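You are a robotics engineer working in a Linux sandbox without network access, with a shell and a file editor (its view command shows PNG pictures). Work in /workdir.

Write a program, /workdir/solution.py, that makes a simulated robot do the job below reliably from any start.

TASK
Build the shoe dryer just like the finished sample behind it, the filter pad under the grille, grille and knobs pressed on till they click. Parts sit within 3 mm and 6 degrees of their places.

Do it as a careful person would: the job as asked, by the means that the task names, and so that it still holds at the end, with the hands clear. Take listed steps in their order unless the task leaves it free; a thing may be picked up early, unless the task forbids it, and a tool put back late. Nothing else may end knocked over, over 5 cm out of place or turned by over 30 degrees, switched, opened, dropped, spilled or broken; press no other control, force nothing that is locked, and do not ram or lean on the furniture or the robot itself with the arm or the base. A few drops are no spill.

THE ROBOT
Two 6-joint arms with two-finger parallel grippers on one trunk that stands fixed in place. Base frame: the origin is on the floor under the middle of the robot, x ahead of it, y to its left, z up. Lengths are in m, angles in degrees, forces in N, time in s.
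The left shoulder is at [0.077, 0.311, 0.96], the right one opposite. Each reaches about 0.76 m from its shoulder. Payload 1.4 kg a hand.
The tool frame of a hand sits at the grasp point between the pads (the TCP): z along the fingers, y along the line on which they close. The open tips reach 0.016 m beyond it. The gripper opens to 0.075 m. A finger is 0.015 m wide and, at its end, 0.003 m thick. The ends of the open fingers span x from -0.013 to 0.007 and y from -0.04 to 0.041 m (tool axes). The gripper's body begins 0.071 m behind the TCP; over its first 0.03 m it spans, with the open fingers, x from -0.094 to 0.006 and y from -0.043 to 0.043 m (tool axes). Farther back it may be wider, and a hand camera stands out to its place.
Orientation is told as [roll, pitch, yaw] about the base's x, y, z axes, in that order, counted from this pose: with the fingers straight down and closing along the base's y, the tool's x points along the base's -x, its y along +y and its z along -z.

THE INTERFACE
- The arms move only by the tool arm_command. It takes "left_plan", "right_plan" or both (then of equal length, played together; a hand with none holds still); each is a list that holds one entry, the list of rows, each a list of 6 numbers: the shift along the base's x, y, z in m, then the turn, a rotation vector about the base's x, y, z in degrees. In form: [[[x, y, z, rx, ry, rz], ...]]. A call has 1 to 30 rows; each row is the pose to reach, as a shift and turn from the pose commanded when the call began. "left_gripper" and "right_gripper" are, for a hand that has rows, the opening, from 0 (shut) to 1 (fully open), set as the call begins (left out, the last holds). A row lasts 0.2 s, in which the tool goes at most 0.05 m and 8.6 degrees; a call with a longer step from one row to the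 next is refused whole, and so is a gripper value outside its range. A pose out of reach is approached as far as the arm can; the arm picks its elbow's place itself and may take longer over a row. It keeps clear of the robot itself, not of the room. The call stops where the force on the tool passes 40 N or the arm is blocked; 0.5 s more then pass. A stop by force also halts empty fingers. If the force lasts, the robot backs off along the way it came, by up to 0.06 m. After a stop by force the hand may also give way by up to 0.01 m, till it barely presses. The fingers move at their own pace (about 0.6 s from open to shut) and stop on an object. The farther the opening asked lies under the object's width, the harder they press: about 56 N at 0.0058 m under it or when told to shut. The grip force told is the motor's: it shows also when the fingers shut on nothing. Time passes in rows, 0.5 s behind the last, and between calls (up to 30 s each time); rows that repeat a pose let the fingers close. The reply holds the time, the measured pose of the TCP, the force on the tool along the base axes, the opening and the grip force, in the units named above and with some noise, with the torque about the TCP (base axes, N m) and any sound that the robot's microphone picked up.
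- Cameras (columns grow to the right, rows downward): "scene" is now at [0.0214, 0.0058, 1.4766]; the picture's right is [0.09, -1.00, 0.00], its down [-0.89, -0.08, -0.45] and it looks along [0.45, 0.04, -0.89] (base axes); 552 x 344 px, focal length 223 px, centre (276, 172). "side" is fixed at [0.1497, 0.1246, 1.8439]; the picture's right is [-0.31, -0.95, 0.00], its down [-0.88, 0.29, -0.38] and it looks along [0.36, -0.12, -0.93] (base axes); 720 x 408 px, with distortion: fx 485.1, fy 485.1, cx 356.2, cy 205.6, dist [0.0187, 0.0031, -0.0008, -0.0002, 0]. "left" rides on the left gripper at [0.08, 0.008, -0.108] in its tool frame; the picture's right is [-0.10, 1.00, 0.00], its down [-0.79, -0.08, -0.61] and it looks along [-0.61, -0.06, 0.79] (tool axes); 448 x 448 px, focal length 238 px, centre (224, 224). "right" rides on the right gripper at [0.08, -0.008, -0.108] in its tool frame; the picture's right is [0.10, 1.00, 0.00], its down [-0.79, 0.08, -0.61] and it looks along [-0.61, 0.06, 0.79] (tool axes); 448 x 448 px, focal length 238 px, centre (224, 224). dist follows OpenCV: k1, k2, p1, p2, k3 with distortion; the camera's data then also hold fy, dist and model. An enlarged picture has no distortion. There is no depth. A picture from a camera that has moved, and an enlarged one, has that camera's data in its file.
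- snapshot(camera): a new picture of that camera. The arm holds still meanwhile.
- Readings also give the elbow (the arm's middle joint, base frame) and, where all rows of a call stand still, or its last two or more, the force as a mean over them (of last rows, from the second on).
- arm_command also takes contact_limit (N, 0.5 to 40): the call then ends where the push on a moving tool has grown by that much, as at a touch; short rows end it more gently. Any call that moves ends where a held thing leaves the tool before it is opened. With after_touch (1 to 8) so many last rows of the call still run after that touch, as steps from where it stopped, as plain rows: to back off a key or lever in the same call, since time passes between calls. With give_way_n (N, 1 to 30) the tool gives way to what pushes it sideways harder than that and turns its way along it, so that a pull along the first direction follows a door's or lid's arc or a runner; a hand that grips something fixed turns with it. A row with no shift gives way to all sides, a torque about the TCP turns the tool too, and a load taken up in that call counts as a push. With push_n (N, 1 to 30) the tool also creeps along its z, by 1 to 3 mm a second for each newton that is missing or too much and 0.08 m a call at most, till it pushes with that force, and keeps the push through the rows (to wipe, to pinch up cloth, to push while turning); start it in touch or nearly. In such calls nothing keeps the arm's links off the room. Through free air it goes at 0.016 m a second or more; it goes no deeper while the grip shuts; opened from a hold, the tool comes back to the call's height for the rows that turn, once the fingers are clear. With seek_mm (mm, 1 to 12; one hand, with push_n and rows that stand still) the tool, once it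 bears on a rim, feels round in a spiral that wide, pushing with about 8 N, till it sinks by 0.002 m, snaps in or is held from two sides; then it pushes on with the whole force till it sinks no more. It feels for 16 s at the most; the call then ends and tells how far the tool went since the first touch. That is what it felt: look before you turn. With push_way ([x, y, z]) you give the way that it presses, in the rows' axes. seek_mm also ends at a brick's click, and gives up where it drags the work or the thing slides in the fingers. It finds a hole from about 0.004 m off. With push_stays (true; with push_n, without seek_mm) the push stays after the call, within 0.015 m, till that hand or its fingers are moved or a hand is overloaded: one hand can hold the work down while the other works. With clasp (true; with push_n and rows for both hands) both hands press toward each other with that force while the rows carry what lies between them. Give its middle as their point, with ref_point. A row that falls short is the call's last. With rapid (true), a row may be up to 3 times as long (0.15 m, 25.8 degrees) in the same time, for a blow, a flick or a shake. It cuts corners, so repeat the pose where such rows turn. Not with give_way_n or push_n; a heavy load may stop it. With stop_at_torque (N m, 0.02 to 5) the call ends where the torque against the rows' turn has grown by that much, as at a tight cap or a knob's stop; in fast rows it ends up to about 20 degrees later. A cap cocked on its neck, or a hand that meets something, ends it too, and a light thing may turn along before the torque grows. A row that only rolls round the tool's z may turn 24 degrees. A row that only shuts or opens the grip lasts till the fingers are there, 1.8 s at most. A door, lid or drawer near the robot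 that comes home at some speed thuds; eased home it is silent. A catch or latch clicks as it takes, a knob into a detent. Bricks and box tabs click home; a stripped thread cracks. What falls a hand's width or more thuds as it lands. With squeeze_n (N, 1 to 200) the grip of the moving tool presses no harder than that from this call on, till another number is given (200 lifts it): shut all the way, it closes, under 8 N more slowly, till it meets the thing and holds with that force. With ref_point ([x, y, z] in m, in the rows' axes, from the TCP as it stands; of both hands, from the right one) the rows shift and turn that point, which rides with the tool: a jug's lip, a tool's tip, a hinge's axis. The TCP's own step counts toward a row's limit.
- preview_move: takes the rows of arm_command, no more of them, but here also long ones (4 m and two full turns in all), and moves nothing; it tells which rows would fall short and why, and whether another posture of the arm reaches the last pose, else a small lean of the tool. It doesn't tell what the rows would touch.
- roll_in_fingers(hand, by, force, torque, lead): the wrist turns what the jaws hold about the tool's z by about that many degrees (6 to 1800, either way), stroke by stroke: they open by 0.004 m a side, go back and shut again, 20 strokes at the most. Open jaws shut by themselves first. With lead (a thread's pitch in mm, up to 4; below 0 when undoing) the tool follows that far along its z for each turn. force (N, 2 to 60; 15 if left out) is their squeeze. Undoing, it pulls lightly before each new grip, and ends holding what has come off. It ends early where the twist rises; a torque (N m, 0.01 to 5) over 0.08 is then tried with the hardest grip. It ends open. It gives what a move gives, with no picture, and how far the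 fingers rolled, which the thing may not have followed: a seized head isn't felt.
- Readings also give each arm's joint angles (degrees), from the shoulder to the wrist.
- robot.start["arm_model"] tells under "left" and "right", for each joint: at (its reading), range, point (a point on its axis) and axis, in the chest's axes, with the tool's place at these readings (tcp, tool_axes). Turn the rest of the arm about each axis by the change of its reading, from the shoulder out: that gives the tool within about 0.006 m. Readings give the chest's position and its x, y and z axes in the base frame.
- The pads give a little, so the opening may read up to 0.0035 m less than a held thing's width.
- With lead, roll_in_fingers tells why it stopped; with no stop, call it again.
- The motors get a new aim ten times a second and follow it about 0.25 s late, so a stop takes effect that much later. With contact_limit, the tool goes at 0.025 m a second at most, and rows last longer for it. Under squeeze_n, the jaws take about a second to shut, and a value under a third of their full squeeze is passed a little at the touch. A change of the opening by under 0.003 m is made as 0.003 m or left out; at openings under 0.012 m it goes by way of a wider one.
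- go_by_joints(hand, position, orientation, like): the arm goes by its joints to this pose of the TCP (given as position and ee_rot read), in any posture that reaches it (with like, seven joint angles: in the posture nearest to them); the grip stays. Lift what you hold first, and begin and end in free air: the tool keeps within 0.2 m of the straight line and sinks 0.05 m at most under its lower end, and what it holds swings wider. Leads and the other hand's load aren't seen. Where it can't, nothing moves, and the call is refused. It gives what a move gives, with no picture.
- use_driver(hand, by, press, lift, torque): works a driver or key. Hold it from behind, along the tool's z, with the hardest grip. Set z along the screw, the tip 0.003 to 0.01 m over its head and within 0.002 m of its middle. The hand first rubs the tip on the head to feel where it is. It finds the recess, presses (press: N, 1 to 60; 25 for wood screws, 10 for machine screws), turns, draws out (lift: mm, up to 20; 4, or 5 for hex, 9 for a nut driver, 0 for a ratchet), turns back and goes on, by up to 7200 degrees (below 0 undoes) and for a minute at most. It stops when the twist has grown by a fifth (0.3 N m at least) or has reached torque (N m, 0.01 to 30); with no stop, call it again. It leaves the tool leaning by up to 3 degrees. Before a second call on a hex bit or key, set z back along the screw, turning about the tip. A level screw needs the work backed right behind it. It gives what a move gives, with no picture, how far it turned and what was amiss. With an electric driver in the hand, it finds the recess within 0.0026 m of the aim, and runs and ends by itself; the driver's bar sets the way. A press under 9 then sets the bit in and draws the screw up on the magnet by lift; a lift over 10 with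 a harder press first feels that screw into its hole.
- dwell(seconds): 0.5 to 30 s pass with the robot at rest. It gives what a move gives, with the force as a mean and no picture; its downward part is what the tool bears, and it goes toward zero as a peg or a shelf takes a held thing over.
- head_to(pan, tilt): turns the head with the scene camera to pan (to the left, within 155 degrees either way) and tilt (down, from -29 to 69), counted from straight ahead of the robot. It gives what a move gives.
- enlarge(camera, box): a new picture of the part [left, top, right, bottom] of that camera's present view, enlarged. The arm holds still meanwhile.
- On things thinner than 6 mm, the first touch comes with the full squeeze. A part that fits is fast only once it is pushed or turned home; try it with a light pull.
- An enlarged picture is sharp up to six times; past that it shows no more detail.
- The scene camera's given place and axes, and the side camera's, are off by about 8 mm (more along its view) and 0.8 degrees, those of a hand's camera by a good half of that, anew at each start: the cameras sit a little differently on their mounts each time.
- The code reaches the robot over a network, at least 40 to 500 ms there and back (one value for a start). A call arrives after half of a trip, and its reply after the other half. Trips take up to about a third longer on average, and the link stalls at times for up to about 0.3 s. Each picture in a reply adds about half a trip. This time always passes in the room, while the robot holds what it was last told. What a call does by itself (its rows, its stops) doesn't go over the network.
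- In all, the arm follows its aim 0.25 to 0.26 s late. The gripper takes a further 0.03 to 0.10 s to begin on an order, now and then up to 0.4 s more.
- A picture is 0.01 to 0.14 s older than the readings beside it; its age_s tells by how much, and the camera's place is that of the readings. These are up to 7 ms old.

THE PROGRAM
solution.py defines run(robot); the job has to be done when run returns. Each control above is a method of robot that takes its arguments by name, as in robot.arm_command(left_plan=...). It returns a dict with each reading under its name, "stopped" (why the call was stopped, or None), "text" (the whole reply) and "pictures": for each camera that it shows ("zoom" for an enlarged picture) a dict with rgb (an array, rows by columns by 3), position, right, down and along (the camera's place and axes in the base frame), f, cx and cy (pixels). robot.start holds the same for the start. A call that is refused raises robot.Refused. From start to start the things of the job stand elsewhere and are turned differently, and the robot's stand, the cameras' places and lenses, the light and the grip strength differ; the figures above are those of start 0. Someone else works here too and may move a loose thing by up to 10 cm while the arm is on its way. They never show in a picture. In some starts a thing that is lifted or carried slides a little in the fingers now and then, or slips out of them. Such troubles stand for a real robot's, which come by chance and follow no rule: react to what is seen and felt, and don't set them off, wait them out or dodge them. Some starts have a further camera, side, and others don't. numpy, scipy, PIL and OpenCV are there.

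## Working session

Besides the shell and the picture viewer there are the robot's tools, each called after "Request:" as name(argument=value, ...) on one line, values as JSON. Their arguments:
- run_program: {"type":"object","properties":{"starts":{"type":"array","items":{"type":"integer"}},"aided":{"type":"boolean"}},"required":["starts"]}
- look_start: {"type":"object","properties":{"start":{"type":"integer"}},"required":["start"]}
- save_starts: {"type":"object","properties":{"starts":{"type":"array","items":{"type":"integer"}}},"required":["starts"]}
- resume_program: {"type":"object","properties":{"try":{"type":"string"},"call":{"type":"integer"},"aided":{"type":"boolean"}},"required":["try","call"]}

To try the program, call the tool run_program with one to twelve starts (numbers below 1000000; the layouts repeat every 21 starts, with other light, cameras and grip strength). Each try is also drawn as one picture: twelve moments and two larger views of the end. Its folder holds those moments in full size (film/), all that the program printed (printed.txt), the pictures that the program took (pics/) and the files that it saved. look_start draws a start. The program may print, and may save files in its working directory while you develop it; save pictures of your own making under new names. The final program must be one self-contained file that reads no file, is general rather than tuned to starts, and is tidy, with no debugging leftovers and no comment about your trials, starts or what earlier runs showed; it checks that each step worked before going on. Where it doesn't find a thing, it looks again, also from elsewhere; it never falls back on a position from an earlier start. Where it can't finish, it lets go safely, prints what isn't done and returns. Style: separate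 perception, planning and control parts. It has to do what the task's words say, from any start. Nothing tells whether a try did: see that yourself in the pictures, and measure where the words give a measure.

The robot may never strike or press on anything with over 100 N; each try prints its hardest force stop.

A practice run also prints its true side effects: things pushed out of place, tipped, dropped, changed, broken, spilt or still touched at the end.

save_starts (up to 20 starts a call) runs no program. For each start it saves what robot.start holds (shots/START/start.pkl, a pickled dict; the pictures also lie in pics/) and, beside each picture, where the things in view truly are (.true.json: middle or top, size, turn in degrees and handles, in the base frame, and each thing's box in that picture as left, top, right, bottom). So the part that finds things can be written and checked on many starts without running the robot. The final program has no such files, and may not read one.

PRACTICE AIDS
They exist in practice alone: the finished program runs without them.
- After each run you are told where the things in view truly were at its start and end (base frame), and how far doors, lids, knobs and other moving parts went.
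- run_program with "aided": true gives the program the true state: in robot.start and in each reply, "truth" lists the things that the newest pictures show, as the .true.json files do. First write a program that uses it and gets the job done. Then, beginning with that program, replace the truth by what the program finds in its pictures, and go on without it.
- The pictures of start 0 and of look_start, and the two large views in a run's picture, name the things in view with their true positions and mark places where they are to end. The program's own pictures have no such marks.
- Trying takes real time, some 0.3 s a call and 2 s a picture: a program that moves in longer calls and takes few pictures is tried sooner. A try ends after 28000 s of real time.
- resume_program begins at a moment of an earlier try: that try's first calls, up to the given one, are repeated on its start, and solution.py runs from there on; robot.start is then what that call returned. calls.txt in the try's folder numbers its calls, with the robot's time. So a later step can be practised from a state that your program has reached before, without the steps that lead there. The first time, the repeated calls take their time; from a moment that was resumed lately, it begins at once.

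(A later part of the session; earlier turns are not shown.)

```bash
cd /workdir && cat src/e_eyes.py
```

```text
# ======================================================================================================
# Perception: the cameras and what they tell about the scene
# ======================================================================================================


class Link:
    """The robot and its latest readings."""

    def __init__(self, robot):
        self.robot, self.reply = robot, robot.start

    def call(self, control, **arguments):
        self.reply = {**self.reply, **getattr(self.robot, control)(**arguments)}
        return self.reply

    def tool(self, hand):
        turn = Rotation.from_euler("xyz", self.reply[hand + "_ee_rot"], degrees=True).as_matrix()
        return pose(turn, self.reply[hand + "_position"]) @ TOOL_DOWN

    def joints(self, hand):
        return solve(SIDES[hand], self.tool(hand))

    def opening(self, hand):
        return self.reply[hand + "_grip_width"]


class Camera:
    """Gives views that are balanced on the white base. `correct` turns a told camera pose into the believed one."""

    def __init__(self, link, name, told, correct, colours=COLOURS):
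        picture = link.robot.start["pictures"][name]
        self.link, self.name, self.told, self.correct, self.colours = link, name, told, correct, colours
        self.f, self.centre = picture["f"], np.array([picture["cx"], picture["cy"]])
        self.size, self.gains = np.array(picture["rgb"].shape[1::-1]), np.ones(3, np.float32)

    def view(self, picture):
        rgb = np.clip(picture["rgb"] * self.gains, 0, 255).astype(np.uint8)
        centre = (picture["cx"] - 0.5, picture["cy"] - 0.5)
        return View(rgb, picture["f"], centre, self.correct(camera_pose(picture)), self.colours)

    def whole(self):
        return self.view(self.link.call("snapshot", camera=self.name)["pictures"][self.name])

    def part(self, corner, span):
        corner = np.clip(corner, 0, self.size - span)
        box = [float(v) for v in np.r_[corner, np.minimum(corner + span, self.size)]]
        return self.view(self.link.call("enlarge", camera=self.name, box=box)["pictures"]["zoom"])

    def bounds(self, points):
        pixels = project(self.correct(self.told()), self.f, self.centre, points).clip(0, self.size)
        return (pixels.min(0) + pixels.max(0)) / 2, np.ptp(pixels, axis=0)

    def close(self, shape, T, margin):
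        return self.around(apply(T, shape.skin), margin)

    def around(self, points, margin):
        """An enlarged view of the points and a margin round them."""
        middle, extent = self.bounds((points[:, None] + margin * np.vstack([np.eye(3), -np.eye(3)])).reshape(-1, 3))
        span = max((extent / self.size).max(), 1 / 6) * self.size
        return self.whole() if span[0] > 0.9 * self.size[0] else self.part(middle - span / 2, span)

    def mosaic(self, points, zoom=3):
        """Enlarged views that cover the points, joined into one."""
        middle, extent = self.bounds(points)
        span = self.size / zoom
        counts = np.clip(np.ceil(extent / span - 0.05), 1, zoom).astype(int)
        first = np.round(np.clip(middle - counts * span / 2, 0, self.size - counts * span) * zoom) / zoom
        rows = [[self.part(first + span * [i, j], span) for i in range(counts[0])] for j in range(counts[1])]
        rgb = np.vstack([np.hstack([tile.rgb for tile in row]) for row in rows])
        return View(rgb, rows[0][0].f, rows[0][0].centre, rows[0][0].T)

    def balance(self, view, base, others):
        top = view.image[(level_mask(view, base, 240, 114, 0) & ~grown(silhouette(view, others), 3)) > 0]
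        top = top[(top.max(1) < 247) & (top.min(1) > 110)]
        if len(top) > 500:
            white = np.median(top, axis=0) / self.gains
            self.gains = (white.mean() / white).astype(np.float32)


class Eyes:
    """Keeps the scene up to date. The head camera's first view of the base fixes the world's frame."""

    def __init__(self, link):
        self.link, self.scene, self.first_view = link, None, None
        self.head_pose, self.head_error = camera_pose(link.robot.start["pictures"]["scene"]), np.eye(4)
        self.head = Camera(link, "scene", lambda: self.head_pose, lambda told: told @ self.head_error)
        self.models, self.cameras = {}, {}
        for hand in SIDES:
            self.add_arm(hand)

    def add_arm(self, hand):
        link = self.link
        lens = inv(link.tool(hand)) @ camera_pose(link.robot.start["pictures"][hand])
        model = self.models[hand] = ArmModel(SIDES[hand], lens, link.reply["head pan, tilt"][0] * DEG)
        self.cameras[hand] = Camera(link, hand, lambda: link.tool(hand) @ lens,
                                    lambda told: model.camera(solve(model.side, told @ inv(lens))), HAND_COLOURS)

    def arm_things(self, hand):
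        model, q = self.models[hand], self.link.joints(hand)
        return model.things(q, self.link.opening(hand)) + [(CAMERA_ARM, model.tool(q))]

    def robot_things(self):
        return [(TRUNK, np.eye(4))] + [thing for hand in SIDES for thing in self.arm_things(hand)]

    def own_fingers(self, hand, view):
        return hand_things(view.T @ inv(self.models[hand].mount), self.link.opening(hand))

    def aim_head(self, pan, tilt):
        self.link.call("head_to", pan=float(pan), tilt=float(np.clip(tilt, -29, 69)))
        self.head_pose = self.head.whole().T @ inv(self.head_error)

    def discover(self):
        """Finds the base and reads the sample. Tells whether both were seen."""
        view = self.head.whole()
        doubled = cv2.resize(view.rgb, None, fx=2, fy=2, interpolation=cv2.INTER_CUBIC)
        view = View(doubled, 2 * view.f, 2 * view.centre + 0.5, view.T)
        rough = find_base(view, self.robot_things())
        if rough.score < LIKELY:
            return False
        x, y, z = (rough.T @ shift(y=0.04))[:3, 3] - view.T[:3, 3]
        self.aim_head(np.arctan2(y, x) / DEG, np.arctan2(-z, np.hypot(x, y)) / DEG)
        others = self.robot_things()
        view = self.head.close(BASE, rough.T, 0.03)
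        base = locate(DRYER_BASE, [rough.T], view, 0.03, spread(20, [1, 1, 3]), others)
        if base.score < LIKELY:
            return False
        self.head.balance(view, base.T, others)
        level = moved(base.T, np.r_[0, 0, 0, turn_between(base.T[:3, 2], UP)])
        self.head_error = inv(self.head_pose) @ level @ inv(base.T) @ view.T
        sample = find_sample(self.head.mosaic(apply(level, cuboid(0.5, 0.25, 0, 0.1, y=0.3))), level, others)
        if sample.score < 0.5:
            return False
        seats = read_sample(self.head.close(FINISHED, sample.T, 0.005), sample.T, others)
        things = [(PLINTH, sample.T), (BASE, sample.T)] + [(seat.kind.shape, sample.T @ seat.place) for seat in seats]
        self.scene = Scene(level, things, seats)
        for model in self.models.values():
            model.face(np.arctan2(level[1, 1], level[0, 1]))
        return True

    def survey(self):
        """Checks the base and all known parts with the head camera, and looks for the parts that are missing."""
        scene, robot = self.scene, self.robot_things()
        view = self.head.mosaic(apply(scene.base, np.vstack([WORK_AREA, cuboid(0.8, 0.36, -0.05, 0.09)])))
        self.follow_base(view, robot)
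        for part in list(scene.parts):
            others = robot + scene.things([part])
            if visible_share(part.kind.shape, part.T, view, others) < 0.4:
                continue
            if part in scene.loose:
                finding = locate(part.kind, [part.T], view, 0.005, ON_A_TOP, others, best=1)
                if finding.score < 0.45:
                    scene.remove(part)
                elif norm(difference(part.T, finding.T)[:3]) > 0.002:
                    part.T, part.doubtful = finding.T, part.doubtful or finding.score < LIKELY
            elif colour_agreement(part.kind, part.T, view, others) < 0.1:
                scene.remove(part)
        self.find_seated(view, robot)
        changed = changes(self.first_view or view, view)
        self.search(view, robot, changed)
        self.search_changes(view, robot, changed)
        self.first_view = self.first_view or view

    def find_seated(self, view, robot):
        """Takes note of parts that turn out to be in their seats after a failed move."""
        scene = self.scene
        for seat in (seat for seat in scene.seats if scene.failed(seat.kind) and not seat.kind.clicks):
            kind, goal = seat.kind, scene.base @ seat.place
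            near = [part for part in scene.loose if part.kind is kind and norm(part.T[:3, 3] - goal[:3, 3]) < 0.012]
            others = robot + scene.things(near)
            if seat.ready and (near or kind in scene.missing()) and colour_agreement(kind, goal, view, others) > 0.4:
                finding = find_standing(kind, goal, [self.head.close(kind.shape, goal, 0.02)], others)
                if finding and finding.score > 0.65 and is_seated(kind, finding.T, goal):
                    seat.part = Part(kind, goal)
                    scene.parts = [part for part in scene.parts if part not in near] + [seat.part]

    def follow_base(self, view, robot):
        scene = self.scene
        others = robot + scene.things()[1:]
        base = locate(DRYER_BASE, [scene.base], view, 0.01, spread([5, 5, 0.1], [0.05, 0.05, 3]), others, best=1)
        if base.fit is None or base.fit.quality < 0.5:
            turned = scene.base @ rot(2, np.arange(-30, 31, 5) * DEG)
            wide = locate(DRYER_BASE, turned, view, 0.12, spread([9, 9, 0.1], [0.05, 0.05, 5]), robot)
            base = wide if wide.score > max(base.score + 0.1, LIKELY) else Finding(DRYER_BASE, scene.base)
        if norm(apply(base.T, BASE.points) - apply(scene.base, BASE.points)).max() > 0.002:
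            for seat in scene.seats:
                if seat.part:
                    seat.part.T = base.T @ inv(scene.base) @ seat.part.T
            scene.base = base.T

    def unexplained(self, view, robot, changed):
        """Mask of where the view shows the work area and nothing that is known to stand there."""
        scene = self.scene
        covered = silhouette(view, robot + scene.things()[1:] + scene.phantoms)
        covered |= silhouette(view, [(BASE, scene.base)]) & ~changed
        area = level_mask(view, scene.base, *np.ptp(WORK_AREA, axis=0)[:2] / MM + [60, 100], -BASE_HEIGHT, y=45)
        return area & ~grown(covered, 2)

    def search(self, view, robot, changed):
        scene, disturbed = self.scene, self.first_view is not None
        free = self.unexplained(view, robot, changed)
        for found in find_parts(view, scene.missing(), free, scene.base, robot + scene.things(), disturbed):
            scene.parts.append(Part(found.kind, found.T, doubtful=disturbed or found.score < 0.7))

    def search_changes(self, view, robot, changed):
        """Suspects a missing part where its colour has turned up since the first survey."""
        scene = self.scene
        for kind in scene.missing():
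            pixel = largest_patch(view, kind.colour, self.unexplained(view, robot, changed) & changed)
            if pixel is not None:
                x, y, _ = view.on_level([pixel], scene.level + 0.02)[0]
                scene.parts.append(Part(kind, shift(x, y, scene.level) @ kind.rests[0], doubtful=True))

    def surroundings(self, camera, point, kind):
        """An enlarged view of all that may belong to a part near a point."""
        return camera.around(point[None], 1.5 * kind.shape.radius + 0.02)

    def examine(self, hand, part, above):
        """Settles how a doubtful part lies, from the head's view `above` and the hand's present one."""
        scene, point = self.scene, middle_of(part.kind.shape, part.T)
        near = self.surroundings(self.cameras[hand], point, part.kind)
        goals = [scene.base @ seat.place for seat in scene.seats if seat.kind is part.kind and seat.ready]
        stuck = [T for goal in goals if is_near(goal, part.T, 0.03, np.inf) for T in stuck_poses(part.kind, goal)]
        finding = identify(part.kind, [part.T, *stuck], above, near, scene.base, scene.things([part]))
        if finding.score > 0.68:
            part.T, part.doubtful = finding.T, False
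        else:
            scene.dismiss(part)

    def search_by_hand(self, hand):
        view = self.cameras[hand].whole()
        self.search(view, self.own_fingers(hand, view), np.zeros_like(view.shown))

    def calibrate(self, hand):
        """Learns about an arm's errors from one view of the base, if the base is seen well. Returns the view."""
        model, scene, camera = self.models[hand], self.scene, self.cameras[hand]
        view = camera.whole()
        others = self.own_fingers(hand, view) + scene.things()[1:]
        unsure = np.sqrt(np.diag(model.doubt(model.joints_at(view.T), scene.base)))
        guesses = scene.base @ rot(2, np.array([0, -0.7, 0.7, -1.5, 1.5, -2.5, 2.5]) * unsure[5])
        reach, sigma = min(3 * norm(unsure[:3]), 0.08), 2 * unsure.reshape(2, 3).max(1).repeat(3)
        base = locate(DRYER_BASE, guesses, view, reach, sigma, others, level=False)
        if base.fit and base.fit.quality > 0.7 and base.fit.count > 60:
            model.learn(model.joints_at(view.T), scene.base, inv(view.T) @ base.T, base.fit.information)
            camera.balance(view, base.T, others)
        return view

    def find_fingertips(self, hand, views):
        """Learns where the fingers are from views in which they stand before different backgrounds."""
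        model, tips = self.models[hand], fingertips(self.link.opening(hand))
        views = [View(view.rgb, view.f, view.centre, model.mount) for view in views]
        fit = fit_shape(tips, np.eye(4), spread(4, 0.3), views, reaches=(9, 6, 4, 3, 2, 1.5))
        if fit.quality > 0.4:
            model.learn_tcp((inv(model.mount) @ fit.T)[:3, 3])

    def part_on_table(self, hand, part, reach):
        """Where a part stands, as that arm has to take it; None if it isn't seen there."""
        kind = part.kind
        view = self.cameras[hand].close(kind.shape, part.T, reach + 0.008)
        others = self.own_fingers(hand, view) + self.scene.things([part])
        turns = (0, -12, 12) if reach > 0.01 else (0,)
        guesses = [moved(part.T, np.r_[0, 0, 0, 0, 0, turn * DEG]) for turn in turns]
        height, tilt = (1.2, 0.6) if kind.is_upright(part.T) else (1.5, 2)
        sigma = spread([2.5, 2.5, height], [tilt, tilt, 4])
        finding = locate(kind, guesses[:1] if kind.is_round else guesses, view, reach, sigma, others, best=1)
        return finding.T if finding.score > LIKELY else None

    def hold_of(self, hand, kind, hold, turns=(0,)):
        """A held part's pose in the tool's frame, given what it's believed to be; None if it isn't seen."""
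        model = self.models[hand]
        tool = model.tool(self.link.joints(hand))
        view = self.cameras[hand].close(kind.shape, tool @ hold, 0.018)
        tool = view.T @ inv(model.mount)
        finding = find_held(kind, tool, hold, [view], self.own_fingers(hand, view), turns)
        return inv(tool) @ finding.T if finding else None

    def at_seat(self, hand, seat, hold=None, part=None, learn=False):
        """Measures a part near its seat with the hand's and the head's camera.

        It is either held (`hold`) or stands free (`part`). Returns its pose, the pose that it is to have and its
        hold, or None if it isn't seen.
        """
        model, scene, camera = self.models[hand], self.scene, self.cameras[hand]
        kind, goal, held = seat.kind, scene.base @ seat.place, part is None
        whole = camera.whole()
        q = model.joints_at(whole.T)
        T = model.tool(q) @ hold if held else part.T
        near, above = camera.close(kind.shape, T, 0.016), self.head.close(kind.shape, T, 0.04)
        things = scene.things([part])[1:]

        # Each camera's pose is corrected by where it sees the base.
        others, doubt = self.own_fingers(hand, whole) + things + [(kind.shape, T)], 2 * model.doubt(q, scene.base)
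        base = fit_shape(BASE, scene.base, doubt, [whole, near], others, reaches=(7, 5, 4, 3, 2, 1.5))
        if base.quality > 0.5:
            if learn:
                model.learn(q, scene.base, inv(whole.T) @ base.T, base.information)
            near.T = scene.base @ inv(base.T) @ near.T
        tool = near.T @ inv(model.mount)
        T = tool @ hold if held else T
        arm = self.own_fingers(hand, near) + self.arm_things(hand)[3:-1]
        others = arm + things + [(kind.shape, T)]
        base = fit_shape(BASE, scene.base, spread(0.5, 0.05), [above], others, reaches=(3, 2, 1.5))
        if base.quality > 0.5:
            above.T = scene.base @ inv(base.T) @ above.T

        # A duct has play in its socket, so a nozzle has to go where the duct is seen.
        views, others = [near, above], arm + things + [(BASE, scene.base)]
        if seat.under and seat.under.kind in DUCTS:
            duct = seat.under.part
            rest = [thing for thing in others if thing[1] is not duct.T] + [(kind.shape, T)]
            fit = fit_shape(duct.kind.shape, scene.base @ seat.under.place, spread([0.5, 0.5, 0.3], 0.7), views, rest,
                            duct.kind.colour, reaches=reaches_for(near, T, 0.002))
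            goal = fit.T @ inv(seat.under.place) @ seat.place if fit.quality > 0.4 else goal
        finding = find_held(kind, tool, hold, views, others) if held else find_standing(kind, T, views, others)
        return (finding.T, most_like(finding.T, goal @ kind.twins), inv(tool) @ finding.T) if finding else None
```

```bash
cd /workdir && cat dev/debug.py && cat src/a_geometry.py | sed -n 1,144p
```

```text
# ---------------------------------------------------------------- development only
import time as _time, pickle as _pickle, traceback as _tb
np.set_printoptions(precision=1, suppress=True, linewidth=200)
_S = dict(truth=None, n=0, calls=0, b=None, t0=_time.time(), pics=[])
def _e(A, B): return difference(A, B) / spread(1, 1)
def _p(*a):
    with open('log.txt', 'a') as f: _print(re.sub(' +', ' ', ' '.join(map(str, (f"[{_S['calls']}]", *a)))).replace('[ ', '[').replace(' ]', ']'), file=f)
_print = print
def print(*a, **k):
    _p('>>', *a)
    if not a[0].startswith('Setback'): _print(f"[{_S['calls']}]", *a, **k)
def _wrap(owner, name):
    def deco(f):
        g = globals(); old = g[name] if owner is None else getattr(owner, name)
        new = lambda *a, **k: f(old, *a, **k)
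        g.__setitem__(name, new) if owner is None else setattr(owner, name, new)
    return deco
def _draw(v, items, others=(), text='', size=448):
    k = size / v.rgb.shape[0]; im = cv2.resize(v.rgb, None, fx=k, fy=k, interpolation=cv2.INTER_AREA)
    for (sh, T), col in zip(items, ((0, 255, 0), (255, 0, 255), (0, 255, 255))):
        for p in edge_points(sh, T, v, [o for o in others if o[0] is not sh or not np.allclose(o[1], T, atol=.02)], gap=5 / k, most=3000).pixels:
            cv2.circle(im, tuple(((p + .5) * k * 16 - 8).astype(int)), 12, col, -1, cv2.LINE_AA, 4)
    cv2.putText(im, text, (3, 14), 0, .5, (255, 255, 0)); return im
def _save(tag, ims):
    cv2.imwrite(f"d{_S['calls']:04d}_{tag}.jpg", np.hstack(ims)[..., ::-1], [cv2.IMWRITE_JPEG_QUALITY, 88])
def _rec(tag, kind, T, views, others):
    names = {id(v): k for k, v in globals().items() if isinstance(v, Shape)} | {id(v.shape): k + '.shape' for k, v in globals().items() if isinstance(v, Kind)} | {id(v): f'FINGERS[{k}]' for k, v in FINGERS.items()} | {id(v): f'LINKS[{k}]' for k, v in enumerate(LINKS)}
    _pickle.dump(dict(tag=tag, kind=kind.name, T=T, views=[(cv2.imencode('.jpg', v.rgb, [cv2.IMWRITE_JPEG_QUALITY, 97])[1], v.f, v.centre, v.T) for v in views], others=[(names[id(s)], X) for s, X in others], truth=_S['truth'], W=_S.get('W'), hold=_S['b'].load and _S['b'].load.hold), open(f"r{_S['calls']:04d}.pkl", 'wb'))
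def _true(kind, T):
    ts = [t for t in _S['truth'] or () if t['name'] == kind.name]
    if not ts: return ''
    c = middle_of(kind.shape, T); W = _S.get('W', np.eye(4)); c = apply(W, c[None])[0]
    t = min(ts, key=lambda t: norm(np.array(t['centre']) - c))
    return f"e{(c - t['centre']) * 1000} t{t['tilt']}"
@_wrap(Link, 'call')
def _(old, self, control, **k):
    _S['calls'] += 1; r = old(self, control, **k)
    if r.get('truth'): _S['truth'] = r['truth']
    if control == 'arm_command':
        h = [l for l in r['text'].split('\n') if 'heard' in l]
        for hand in SIDES:
            F = np.array(r[hand + '_ft_force'])
            if hand + '_plan' in k and not _S.get('lower'):
                _S.setdefault('F', []).append(norm(F))
                if norm(F) > 12: _p('   force', hand, F, [f.name for f in _tb.extract_stack() if f.name not in ('_', '<lambda>')][-4:-1])
        if h or r['stopped']: _p('   !!', h, r['stopped'], *[np.array(r[x + '_position']) * 1000 for x in SIDES if x + '_plan' in k and r['stopped']])
    return r
@_wrap(Eyes, 'discover')
def _(old, self):
    r = old(self)
    if r:
        B = self.scene.base; _p('base', B[:3, 3] * 1000, np.arctan2(B[1, 0], B[0, 0]) / DEG, [(s.kind.name[:5], round(s.place[0, 3] * 1000), round(s.place[0, 0])) for s in self.scene.seats[2:]], self.head.gains * 100)
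    else: _p('discover failed')
    return r
@_wrap(Eyes, 'search')
def _(old, self, view, robot, changed):
    before = list(self.scene.parts); miss = self.scene.missing(); old(self, view, robot, changed)
    new = [p for p in self.scene.parts if p not in before]
    if miss:
        _p('search: missing', len(miss), 'found', [(p.kind.name, (p.T[:3, 3] * 1000).round().tolist(), round(p.T[2, 2], 1)) for p in new] if len(new) < 4 else len(new), 'still', [k.name for k in self.scene.missing()])
        im = view.rgb.copy()
        for p in self.scene.parts:
            for x in edge_points(p.kind.shape, p.T, view, gap=4).pixels: cv2.circle(im, tuple(x.round().astype(int)), 0, (0, 255, 0) if p in new else (255, 0, 255))
        _save('search', [im]); _pickle.dump((view.rgb, view.f, view.centre, view.T, self.scene.base, [(p.kind.name, p.T) for p in before], [k.name for k in miss]), open(f"s{_S['calls']:04d}.pkl", 'wb'))
    if 'W' not in _S and _S['truth'] and len(self.scene.parts) > 8:
        A = np.array([middle_of(p.kind.shape, p.T) for p in self.scene.parts]); ts = _S['b'].link.robot.start['truth'] + _S['truth']
        Bm = np.array([min((t['centre'] for t in ts if t['name'] == p.kind.name), key=lambda c: norm(c - a), default=a) for p, a in zip(self.scene.parts, A)])
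        x = least_squares(lambda x: (apply(twist(np.r_[x[:3], 0, 0, x[3]]), A) - Bm).ravel() * 1000, np.zeros(4), loss='soft_l1').x
        W = twist(np.r_[x[:3], 0, 0, x[3]]); B = W @ self.scene.base
        Bt = shift(*B[:2, 3].round(2), .79) @ rot(2, round(np.arctan2(B[1, 0], B[0, 0]) / DEG / 15) * 15 * DEG)
        _p('true base?', B[:3, 3] * 1000, _e(B, Bt)); _S['W'] = Bt @ inv(self.scene.base) if norm(_e(B, Bt)[:2]) < 2.5 else W
@_wrap(Builder, 'calibrate')
def _(old, self, arm):
    r = old(self, arm); m = arm.model
    if m.sightings: _p('calib', arm.hand, len(m.sightings), 'res', (np.array([untwist(a @ m.camera(q) @ s) for q, a, s, w in m.sightings]) / spread(1, 1)).std(0), m.errors / np.r_[[DEG] * 9, spread(1, 1), spread(1, 1)], self.eyes.cameras[arm.hand].gains * 100)
    return r
@_wrap(None, 'locate')
def _(old, kind, poses, view, reach, sigma, others=(), *a, **k):
    r = old(kind, poses, view, reach, sigma, others, *a, **k); _S['loc'] = (r, view, others); return r
@_wrap(Eyes, 'calibrate')
def _(old, self, hand):
    n = len(self.models[hand].sightings); r = old(self, hand); f, v, o = _S['loc']
    if n == len(self.models[hand].sightings): _p('  calib view failed', f.fit and (f.fit.quality, f.fit.count)); _save('calib', [_draw(v, [(BASE, f.T), (BASE, self.scene.base)], o)])
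    return r
@_wrap(Eyes, 'find_fingertips')
def _(old, self, hand, views):
    m = self.models[hand]; a = inv(m.mount)[:3, 3]; old(self, hand, views)
    _p('tips', hand, m.tcps and ((m.tcps[0] - a) * 1000, (m.tcps[0] - inv(m.mount)[:3, 3]) * 1000))
    _save('tips', [_draw(View(v.rgb, v.f, v.centre, m.mount), [(fingertips(self.link.opening(hand)), np.eye(4))], size=672) for v in views[:2]])
@_wrap(None, 'identify')
def _(old, kind, point, above, near, base, others):
    t = _time.time(); f = old(kind, point, above, near, base, others); point = np.array(point)
    _p(f'   identify {kind.name} {f.score:.2f}', 'at', middle_of(kind.shape, f.T) * 1000, 'tilt', round(np.degrees(np.arccos(np.clip(f.T[2, 2], -1, 1)))), _true(kind, f.T), f'{_time.time() - t:.0f}s')
    _rec('ident', kind, (point, base, f.T), [near, above], others); _save('ident', [_draw(v, [(kind.shape, f.T)], others, f'{f.score:.2f}') for v in (near, above)]); return f
@_wrap(Eyes, 'search_changes')
def _(old, self, view, robot, changed):
    n = len(self.scene.parts); old(self, view, robot, changed)
    for p in self.scene.parts[n:]: _p('suspect', p.kind.name, p.T[:3, 3] * 1000, _true(p.kind, p.T))
import os as _os
_n = re.search(r'start(\d+)', _os.getcwd()); DROPS = 0.35 if _n and 1000 <= int(_n[1]) < 4000 else 0; NOZZLES = _n and 3000 <= int(_n[1]) < 4000; KNOBS = _n and 2000 <= int(_n[1]) < 3000
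@_wrap(Arm, 'follow')
def _(old, self, path, pace):
    b = _S['b']; rng = _S.setdefault('rng', np.random.default_rng(int(abs(b.link.robot.start['left_position'][0]) * 1e5)))
    if DROPS and b.load and b.load.arm is self and b.load.held and rng.random() < (b.load.kind.is_round if KNOBS else b.load.kind in (SHOE, MITTEN) if NOZZLES else DROPS) and _S.setdefault('drops', []).count(b.load.kind) < 1:
        _S['drops'].append(b.load.kind); full = np.vstack([self.q, path]); s = rng.random() * (len(full) - 1) * (.5 if NOZZLES else 1); k = int(s)
        old(self, np.vstack([full[1:k + 1], full[k] + (s - k) * (full[k + 1] - full[k])]), pace)
        if NOZZLES: self.glide(shift(z=.04) @ self.aim); self.glide(self.aim @ shift(z=PINCH) @ rot(1, np.arcsin(-self.aim[2, 0]) - (-10 if abs(self.aim[2, 0]) > .5 else 60) * DEG) @ shift(z=-PINCH))
        _p('DROP', b.load.kind.name, (self.tool @ b.load.hold)[:3, 3] * 1000); self.open(b.load.width + .02); self.shut(200); return
    return old(self, path, pace)
@_wrap(Eyes, 'part_on_table')
def _(old, self, hand, part, reach):
    r = old(self, hand, part, reach); f, v, o = _S['loc']
    _p(f'   look {f.score:.2f}', 'moved', _e(part.T, f.T), _true(part.kind, f.T), 'tool err', _e(_S['b'].arms[hand].tool, f.T @ _S['move'].grasp) if reach < .01 else '')
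    _rec('look', part.kind, part.T, [v], o); _save('look', [_draw(v, [(part.kind.shape, f.T)], o, f'{f.score:.2f}')]); return r
@_wrap(None, 'best_fit')
def _(old, kind, guesses, cov, views, others, slack):
    r = old(kind, guesses, cov, views, others, slack); _S.setdefault('bf', []).append((r, views, others)); return r
def _last(kind, T, tag):
    L = _S.pop('bf'); f, views, o = next((x for x in L if T is not None and np.allclose(x[0].T, T)), L[0])
    _rec(tag, kind, T if T is not None else f.T, views, o)
    _save(tag, [_draw(v, [(kind.shape, f.T), (BASE, _S['b'].scene.base)], o + [(kind.shape, f.T)], f'{f.score:.2f}') for v in views])
    return f'{L[0][0].score:.2f}' + (f'/{max(x[0].score for x in L[1:]):.2f}' if L[1:] else '')
@_wrap(Eyes, 'hold_of')
def _(old, self, hand, kind, hold, *a):
    _S.pop('bf', 0); r = old(self, hand, kind, hold, *a); pin = inv(hold) @ shift(z=PINCH)
    _p('   hold', _last(kind, None, 'hold'), r is not None and _e(hold @ pin, r @ pin), 'w', self.link.opening(hand)); return r
@_wrap(Eyes, 'at_seat')
def _(old, self, hand, seat, hold=None, part=None, learn=False):
    _S.pop('bf', 0); kind = seat.kind; r = old(self, hand, seat, hold, part, learn); sc = _last(kind, r and r[0], 'seat')
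    pin = inv(hold) @ shift(z=PINCH) if hold is not None else None
    _p('   seat' if hold is not None else '   left', sc, r and _e(r[1], r[0]), 'dhold', r and hold is not None and _e(hold @ pin, r[2] @ pin)[[0, 1, 2, 4]], r and _true(kind, r[0])); return r
@_wrap(Builder, 'lower')
def _(old, self, height, count):
    arm = self.load.arm; T0 = arm.tool; g = arm.send; log = []; _S['lower'] = True
    def send(qs, **k):
        g(qs, **k); F = self.link.reply[arm.hand + '_ft_force']; log.append(f"{norm(difference(T0, arm.aim)[:3]) * 1000:.0f}:{(T0[2, 3] - arm.tool[2, 3]) * 1000:.1f}/{F[2]:.0f},{np.hypot(*F[:2]):.0f}N")
    arm.send = send
    try: r = old(self, height, count)
    finally: del arm.send; _S['lower'] = False
    _p(f'   lower {height * 1000:.1f}', *log, r, _e(T0, arm.tool)[:2]); return r
@_wrap(Builder, 'carry_out')
def _(old, self, m):
    _S['move'] = m; tl = lambda T: round(np.degrees(np.arccos(np.clip(-T[2, 2], -1, 1))) * (1 if T[2, 0] <= 0 else -1))
    _p(f"== {m.part.kind.name} {self.working[m.arm].hand} {'seat' if m.seat else 'table'}{' skewed' * bool(m.skewed)} cost {m.cost:.1f} w {m.width * 1000:.0f} tilt {tl(m.part.T @ m.grasp)}>{tl(m.place @ m.grasp)} from {m.part.T[:3, 3] * 1000} to {m.place[:3, 3] * 1000} t={self.link.reply['t']:.0f} real={_time.time() - _S['t0']:.0f}")
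    return old(self, m)
@_wrap(Builder, 'build')
def _(old, self):
    _S['b'] = self
    try: return old(self)
    except Setback: raise
    except Exception: _p(_tb.format_exc()); print('CRASH', _tb.format_exc()[-500:])
    finally: import resource; print(f"end t={self.link.reply['t']:.0f} real={_time.time() - _S['t0']:.0f} cpu={_time.process_time():.0f} {resource.getrusage(0).ru_maxrss // 1000}MB"); _p('forces', np.percentile(_S['F'], [50, 90, 99, 100]))
"""Builds the shoe dryer like the finished sample that stands behind it.

The file has five parts: geometry, models, perception, planning and control.
Poses are 4x4 matrices and lengths are in metres, except for the shape tables, which are in millimetres.
"""
import itertools
import re
from collections import Counter
from dataclasses import dataclass, field
from functools import cached_property

import cv2
import numpy as np
from scipy.optimize import least_squares, linear_sum_assignment
from scipy.sparse.csgraph import dijkstra
from scipy.spatial import ConvexHull
from scipy.spatial.transform import Rotation

# ======================================================================================================
# Geometry
# ======================================================================================================

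MM = 1e-3
DEG = np.pi / 180


def rot(axis, angle):
    """Pose that turns about axis 0, 1 or 2. An array of angles gives an array of poses."""
    angle = np.asarray(angle, float)
    out = np.zeros(angle.shape + (4, 4))
    i, j = (axis + 1) % 3, (axis + 2) % 3
    out[..., axis, axis] = out[..., 3, 3] = 1
    out[..., i, i] = out[..., j, j] = np.cos(angle)
    out[..., j, i] = np.sin(angle)
    out[..., i, j] = -out[..., j, i]
    return out


def pose(turn=np.eye(3), place=(0, 0, 0)):
    out = np.eye(4)
    out[:3, :3], out[:3, 3] = turn, place
    return out


def shift(x=0.0, y=0.0, z=0.0):
    return pose(place=(x, y, z))


def inv(T):
    return np.linalg.inv(T)


def apply(T, points):
    """Points carried by a pose, or by each of an array of poses."""
    return points @ np.swapaxes(T[..., :3, :3], -1, -2) + T[..., None, :3, 3]


def twist(x):
    """Pose from a shift and a rotation vector."""
    return pose(Rotation.from_rotvec(x[3:]).as_matrix(), x[:3])


def untwist(T):
    return np.r_[T[:3, 3], Rotation.from_matrix(T[:3, :3]).as_rotvec()]


def adjoint(T):
    """Matrix that carries a small twist from the frame T to the outer frame."""
    turn = T[:3, :3]
    return np.block([[turn, np.cross(T[:3, 3], turn.T).T], [np.zeros((3, 3)), turn]])


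def difference(A, B):
    """Shift and rotation vector, along the outer frame's axes, that lead from pose A to pose B."""
    return np.r_[B[:3, 3] - A[:3, 3], Rotation.from_matrix(B[:3, :3] @ A[:3, :3].T).as_rotvec()]


def moved(T, step):
    """The inverse of difference: T shifted and turned about its own origin, along the outer frame's axes."""
    return pose(Rotation.from_rotvec(step[3:]).as_matrix() @ T[:3, :3], T[:3, 3] + step[:3])


def norm(v):
    return np.linalg.norm(v, axis=-1)


def unit(v):
    return v / (norm(v)[..., None] + 1e-12)


def turn_between(a, b):
    """Rotation vector of the shortest turn that takes direction a to direction b."""
    axis = np.cross(a, b) + [1e-12, 0, 0]
    return unit(axis / norm(axis)) * np.arctan2(norm(axis), np.dot(a, b))


def is_near(T, goal, length, degrees, round_part=False):
    step = difference(T, goal)
    return norm(step[:3]) < length and norm(step[3:6 - round_part]) < degrees * DEG


def most_like(T, poses):
    return max(poses, key=lambda other: np.trace(other[:3, :3].T @ T[:3, :3]))


def spread(mm, degrees):
    """Six standard deviations of a pose, from one or three values each for the shift and the turn."""
    return np.r_[np.broadcast_to(mm, 3) * MM, np.broadcast_to(degrees, 3) * DEG]


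def directions(count):
    """Unit vectors that are spread evenly over the sphere."""
    z, around = np.linspace(1, -1, count), np.arange(count) * np.pi * (3 - np.sqrt(5))
    return np.c_[np.sqrt(1 - z ** 2) * np.cos(around), np.sqrt(1 - z ** 2) * np.sin(around), z]


def rect(w, d, z, x=0.0, y=0.0):
    return np.array([[x + i * w / 2, y + j * d / 2, z] for i, j in ((-1, -1), (1, -1), (1, 1), (-1, 1))])


def cuboid(w, d, z0, z1, x=0.0, y=0.0):
    return np.vstack([rect(w, d, z0, x, y), rect(w, d, z1, x, y)])


def circle(r, z, x=0.0, y=0.0, sides=12):
    a = np.arange(sides) * 2 * np.pi / sides
    return np.c_[x + r * np.cos(a), y + r * np.sin(a), np.full(sides, z)]


def cylinder(r, z0, z1, x=0.0, y=0.0, sides=32):
    return np.vstack([circle(r, z, x, y, sides) for z in (z0, z1)])


def prism(profile, width, axis):
    """A plane profile drawn out to both sides along axis 0 or 1."""
    return np.vstack([np.insert(np.array(profile, float), axis, side * width / 2, axis=1) for side in (-1, 1)])


def rounded(corners, radius):
    """Points whose hull is that of the corners, grown by the radius."""
    ball = [v for v in itertools.product((-1, -0.45, 0, 0.45, 1), repeat=3) if max(map(abs, v)) == 1]
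    return (corners[:, None] + radius * unit(np.array(ball, float))).reshape(-1, 3)
```

```bash
cd /workdir && grep -l "grille.*w72\|w 72\|width 72\|w=72" runs/04*/log.txt runs/03*/log.txt | head; grep -h "grille" runs/045_start119/log.txt | head -20 | cut -c1-220
```

```text
runs/040_start75/log.txt
runs/040_start77/log.txt
runs/040_start98/log.txt
runs/041_start1015/log.txt
runs/042_start2002/log.txt
runs/042_start2009/log.txt
runs/045_start112/log.txt
runs/045_start119/log.txt
runs/045_start133/log.txt
runs/045_start138/log.txt
[97] == filter grille left seat cost 4.4 w 72 tilt 35>35 from [459.7 42.9 729.2] to [586.4 47.3 779.2] t=168 real=122
```

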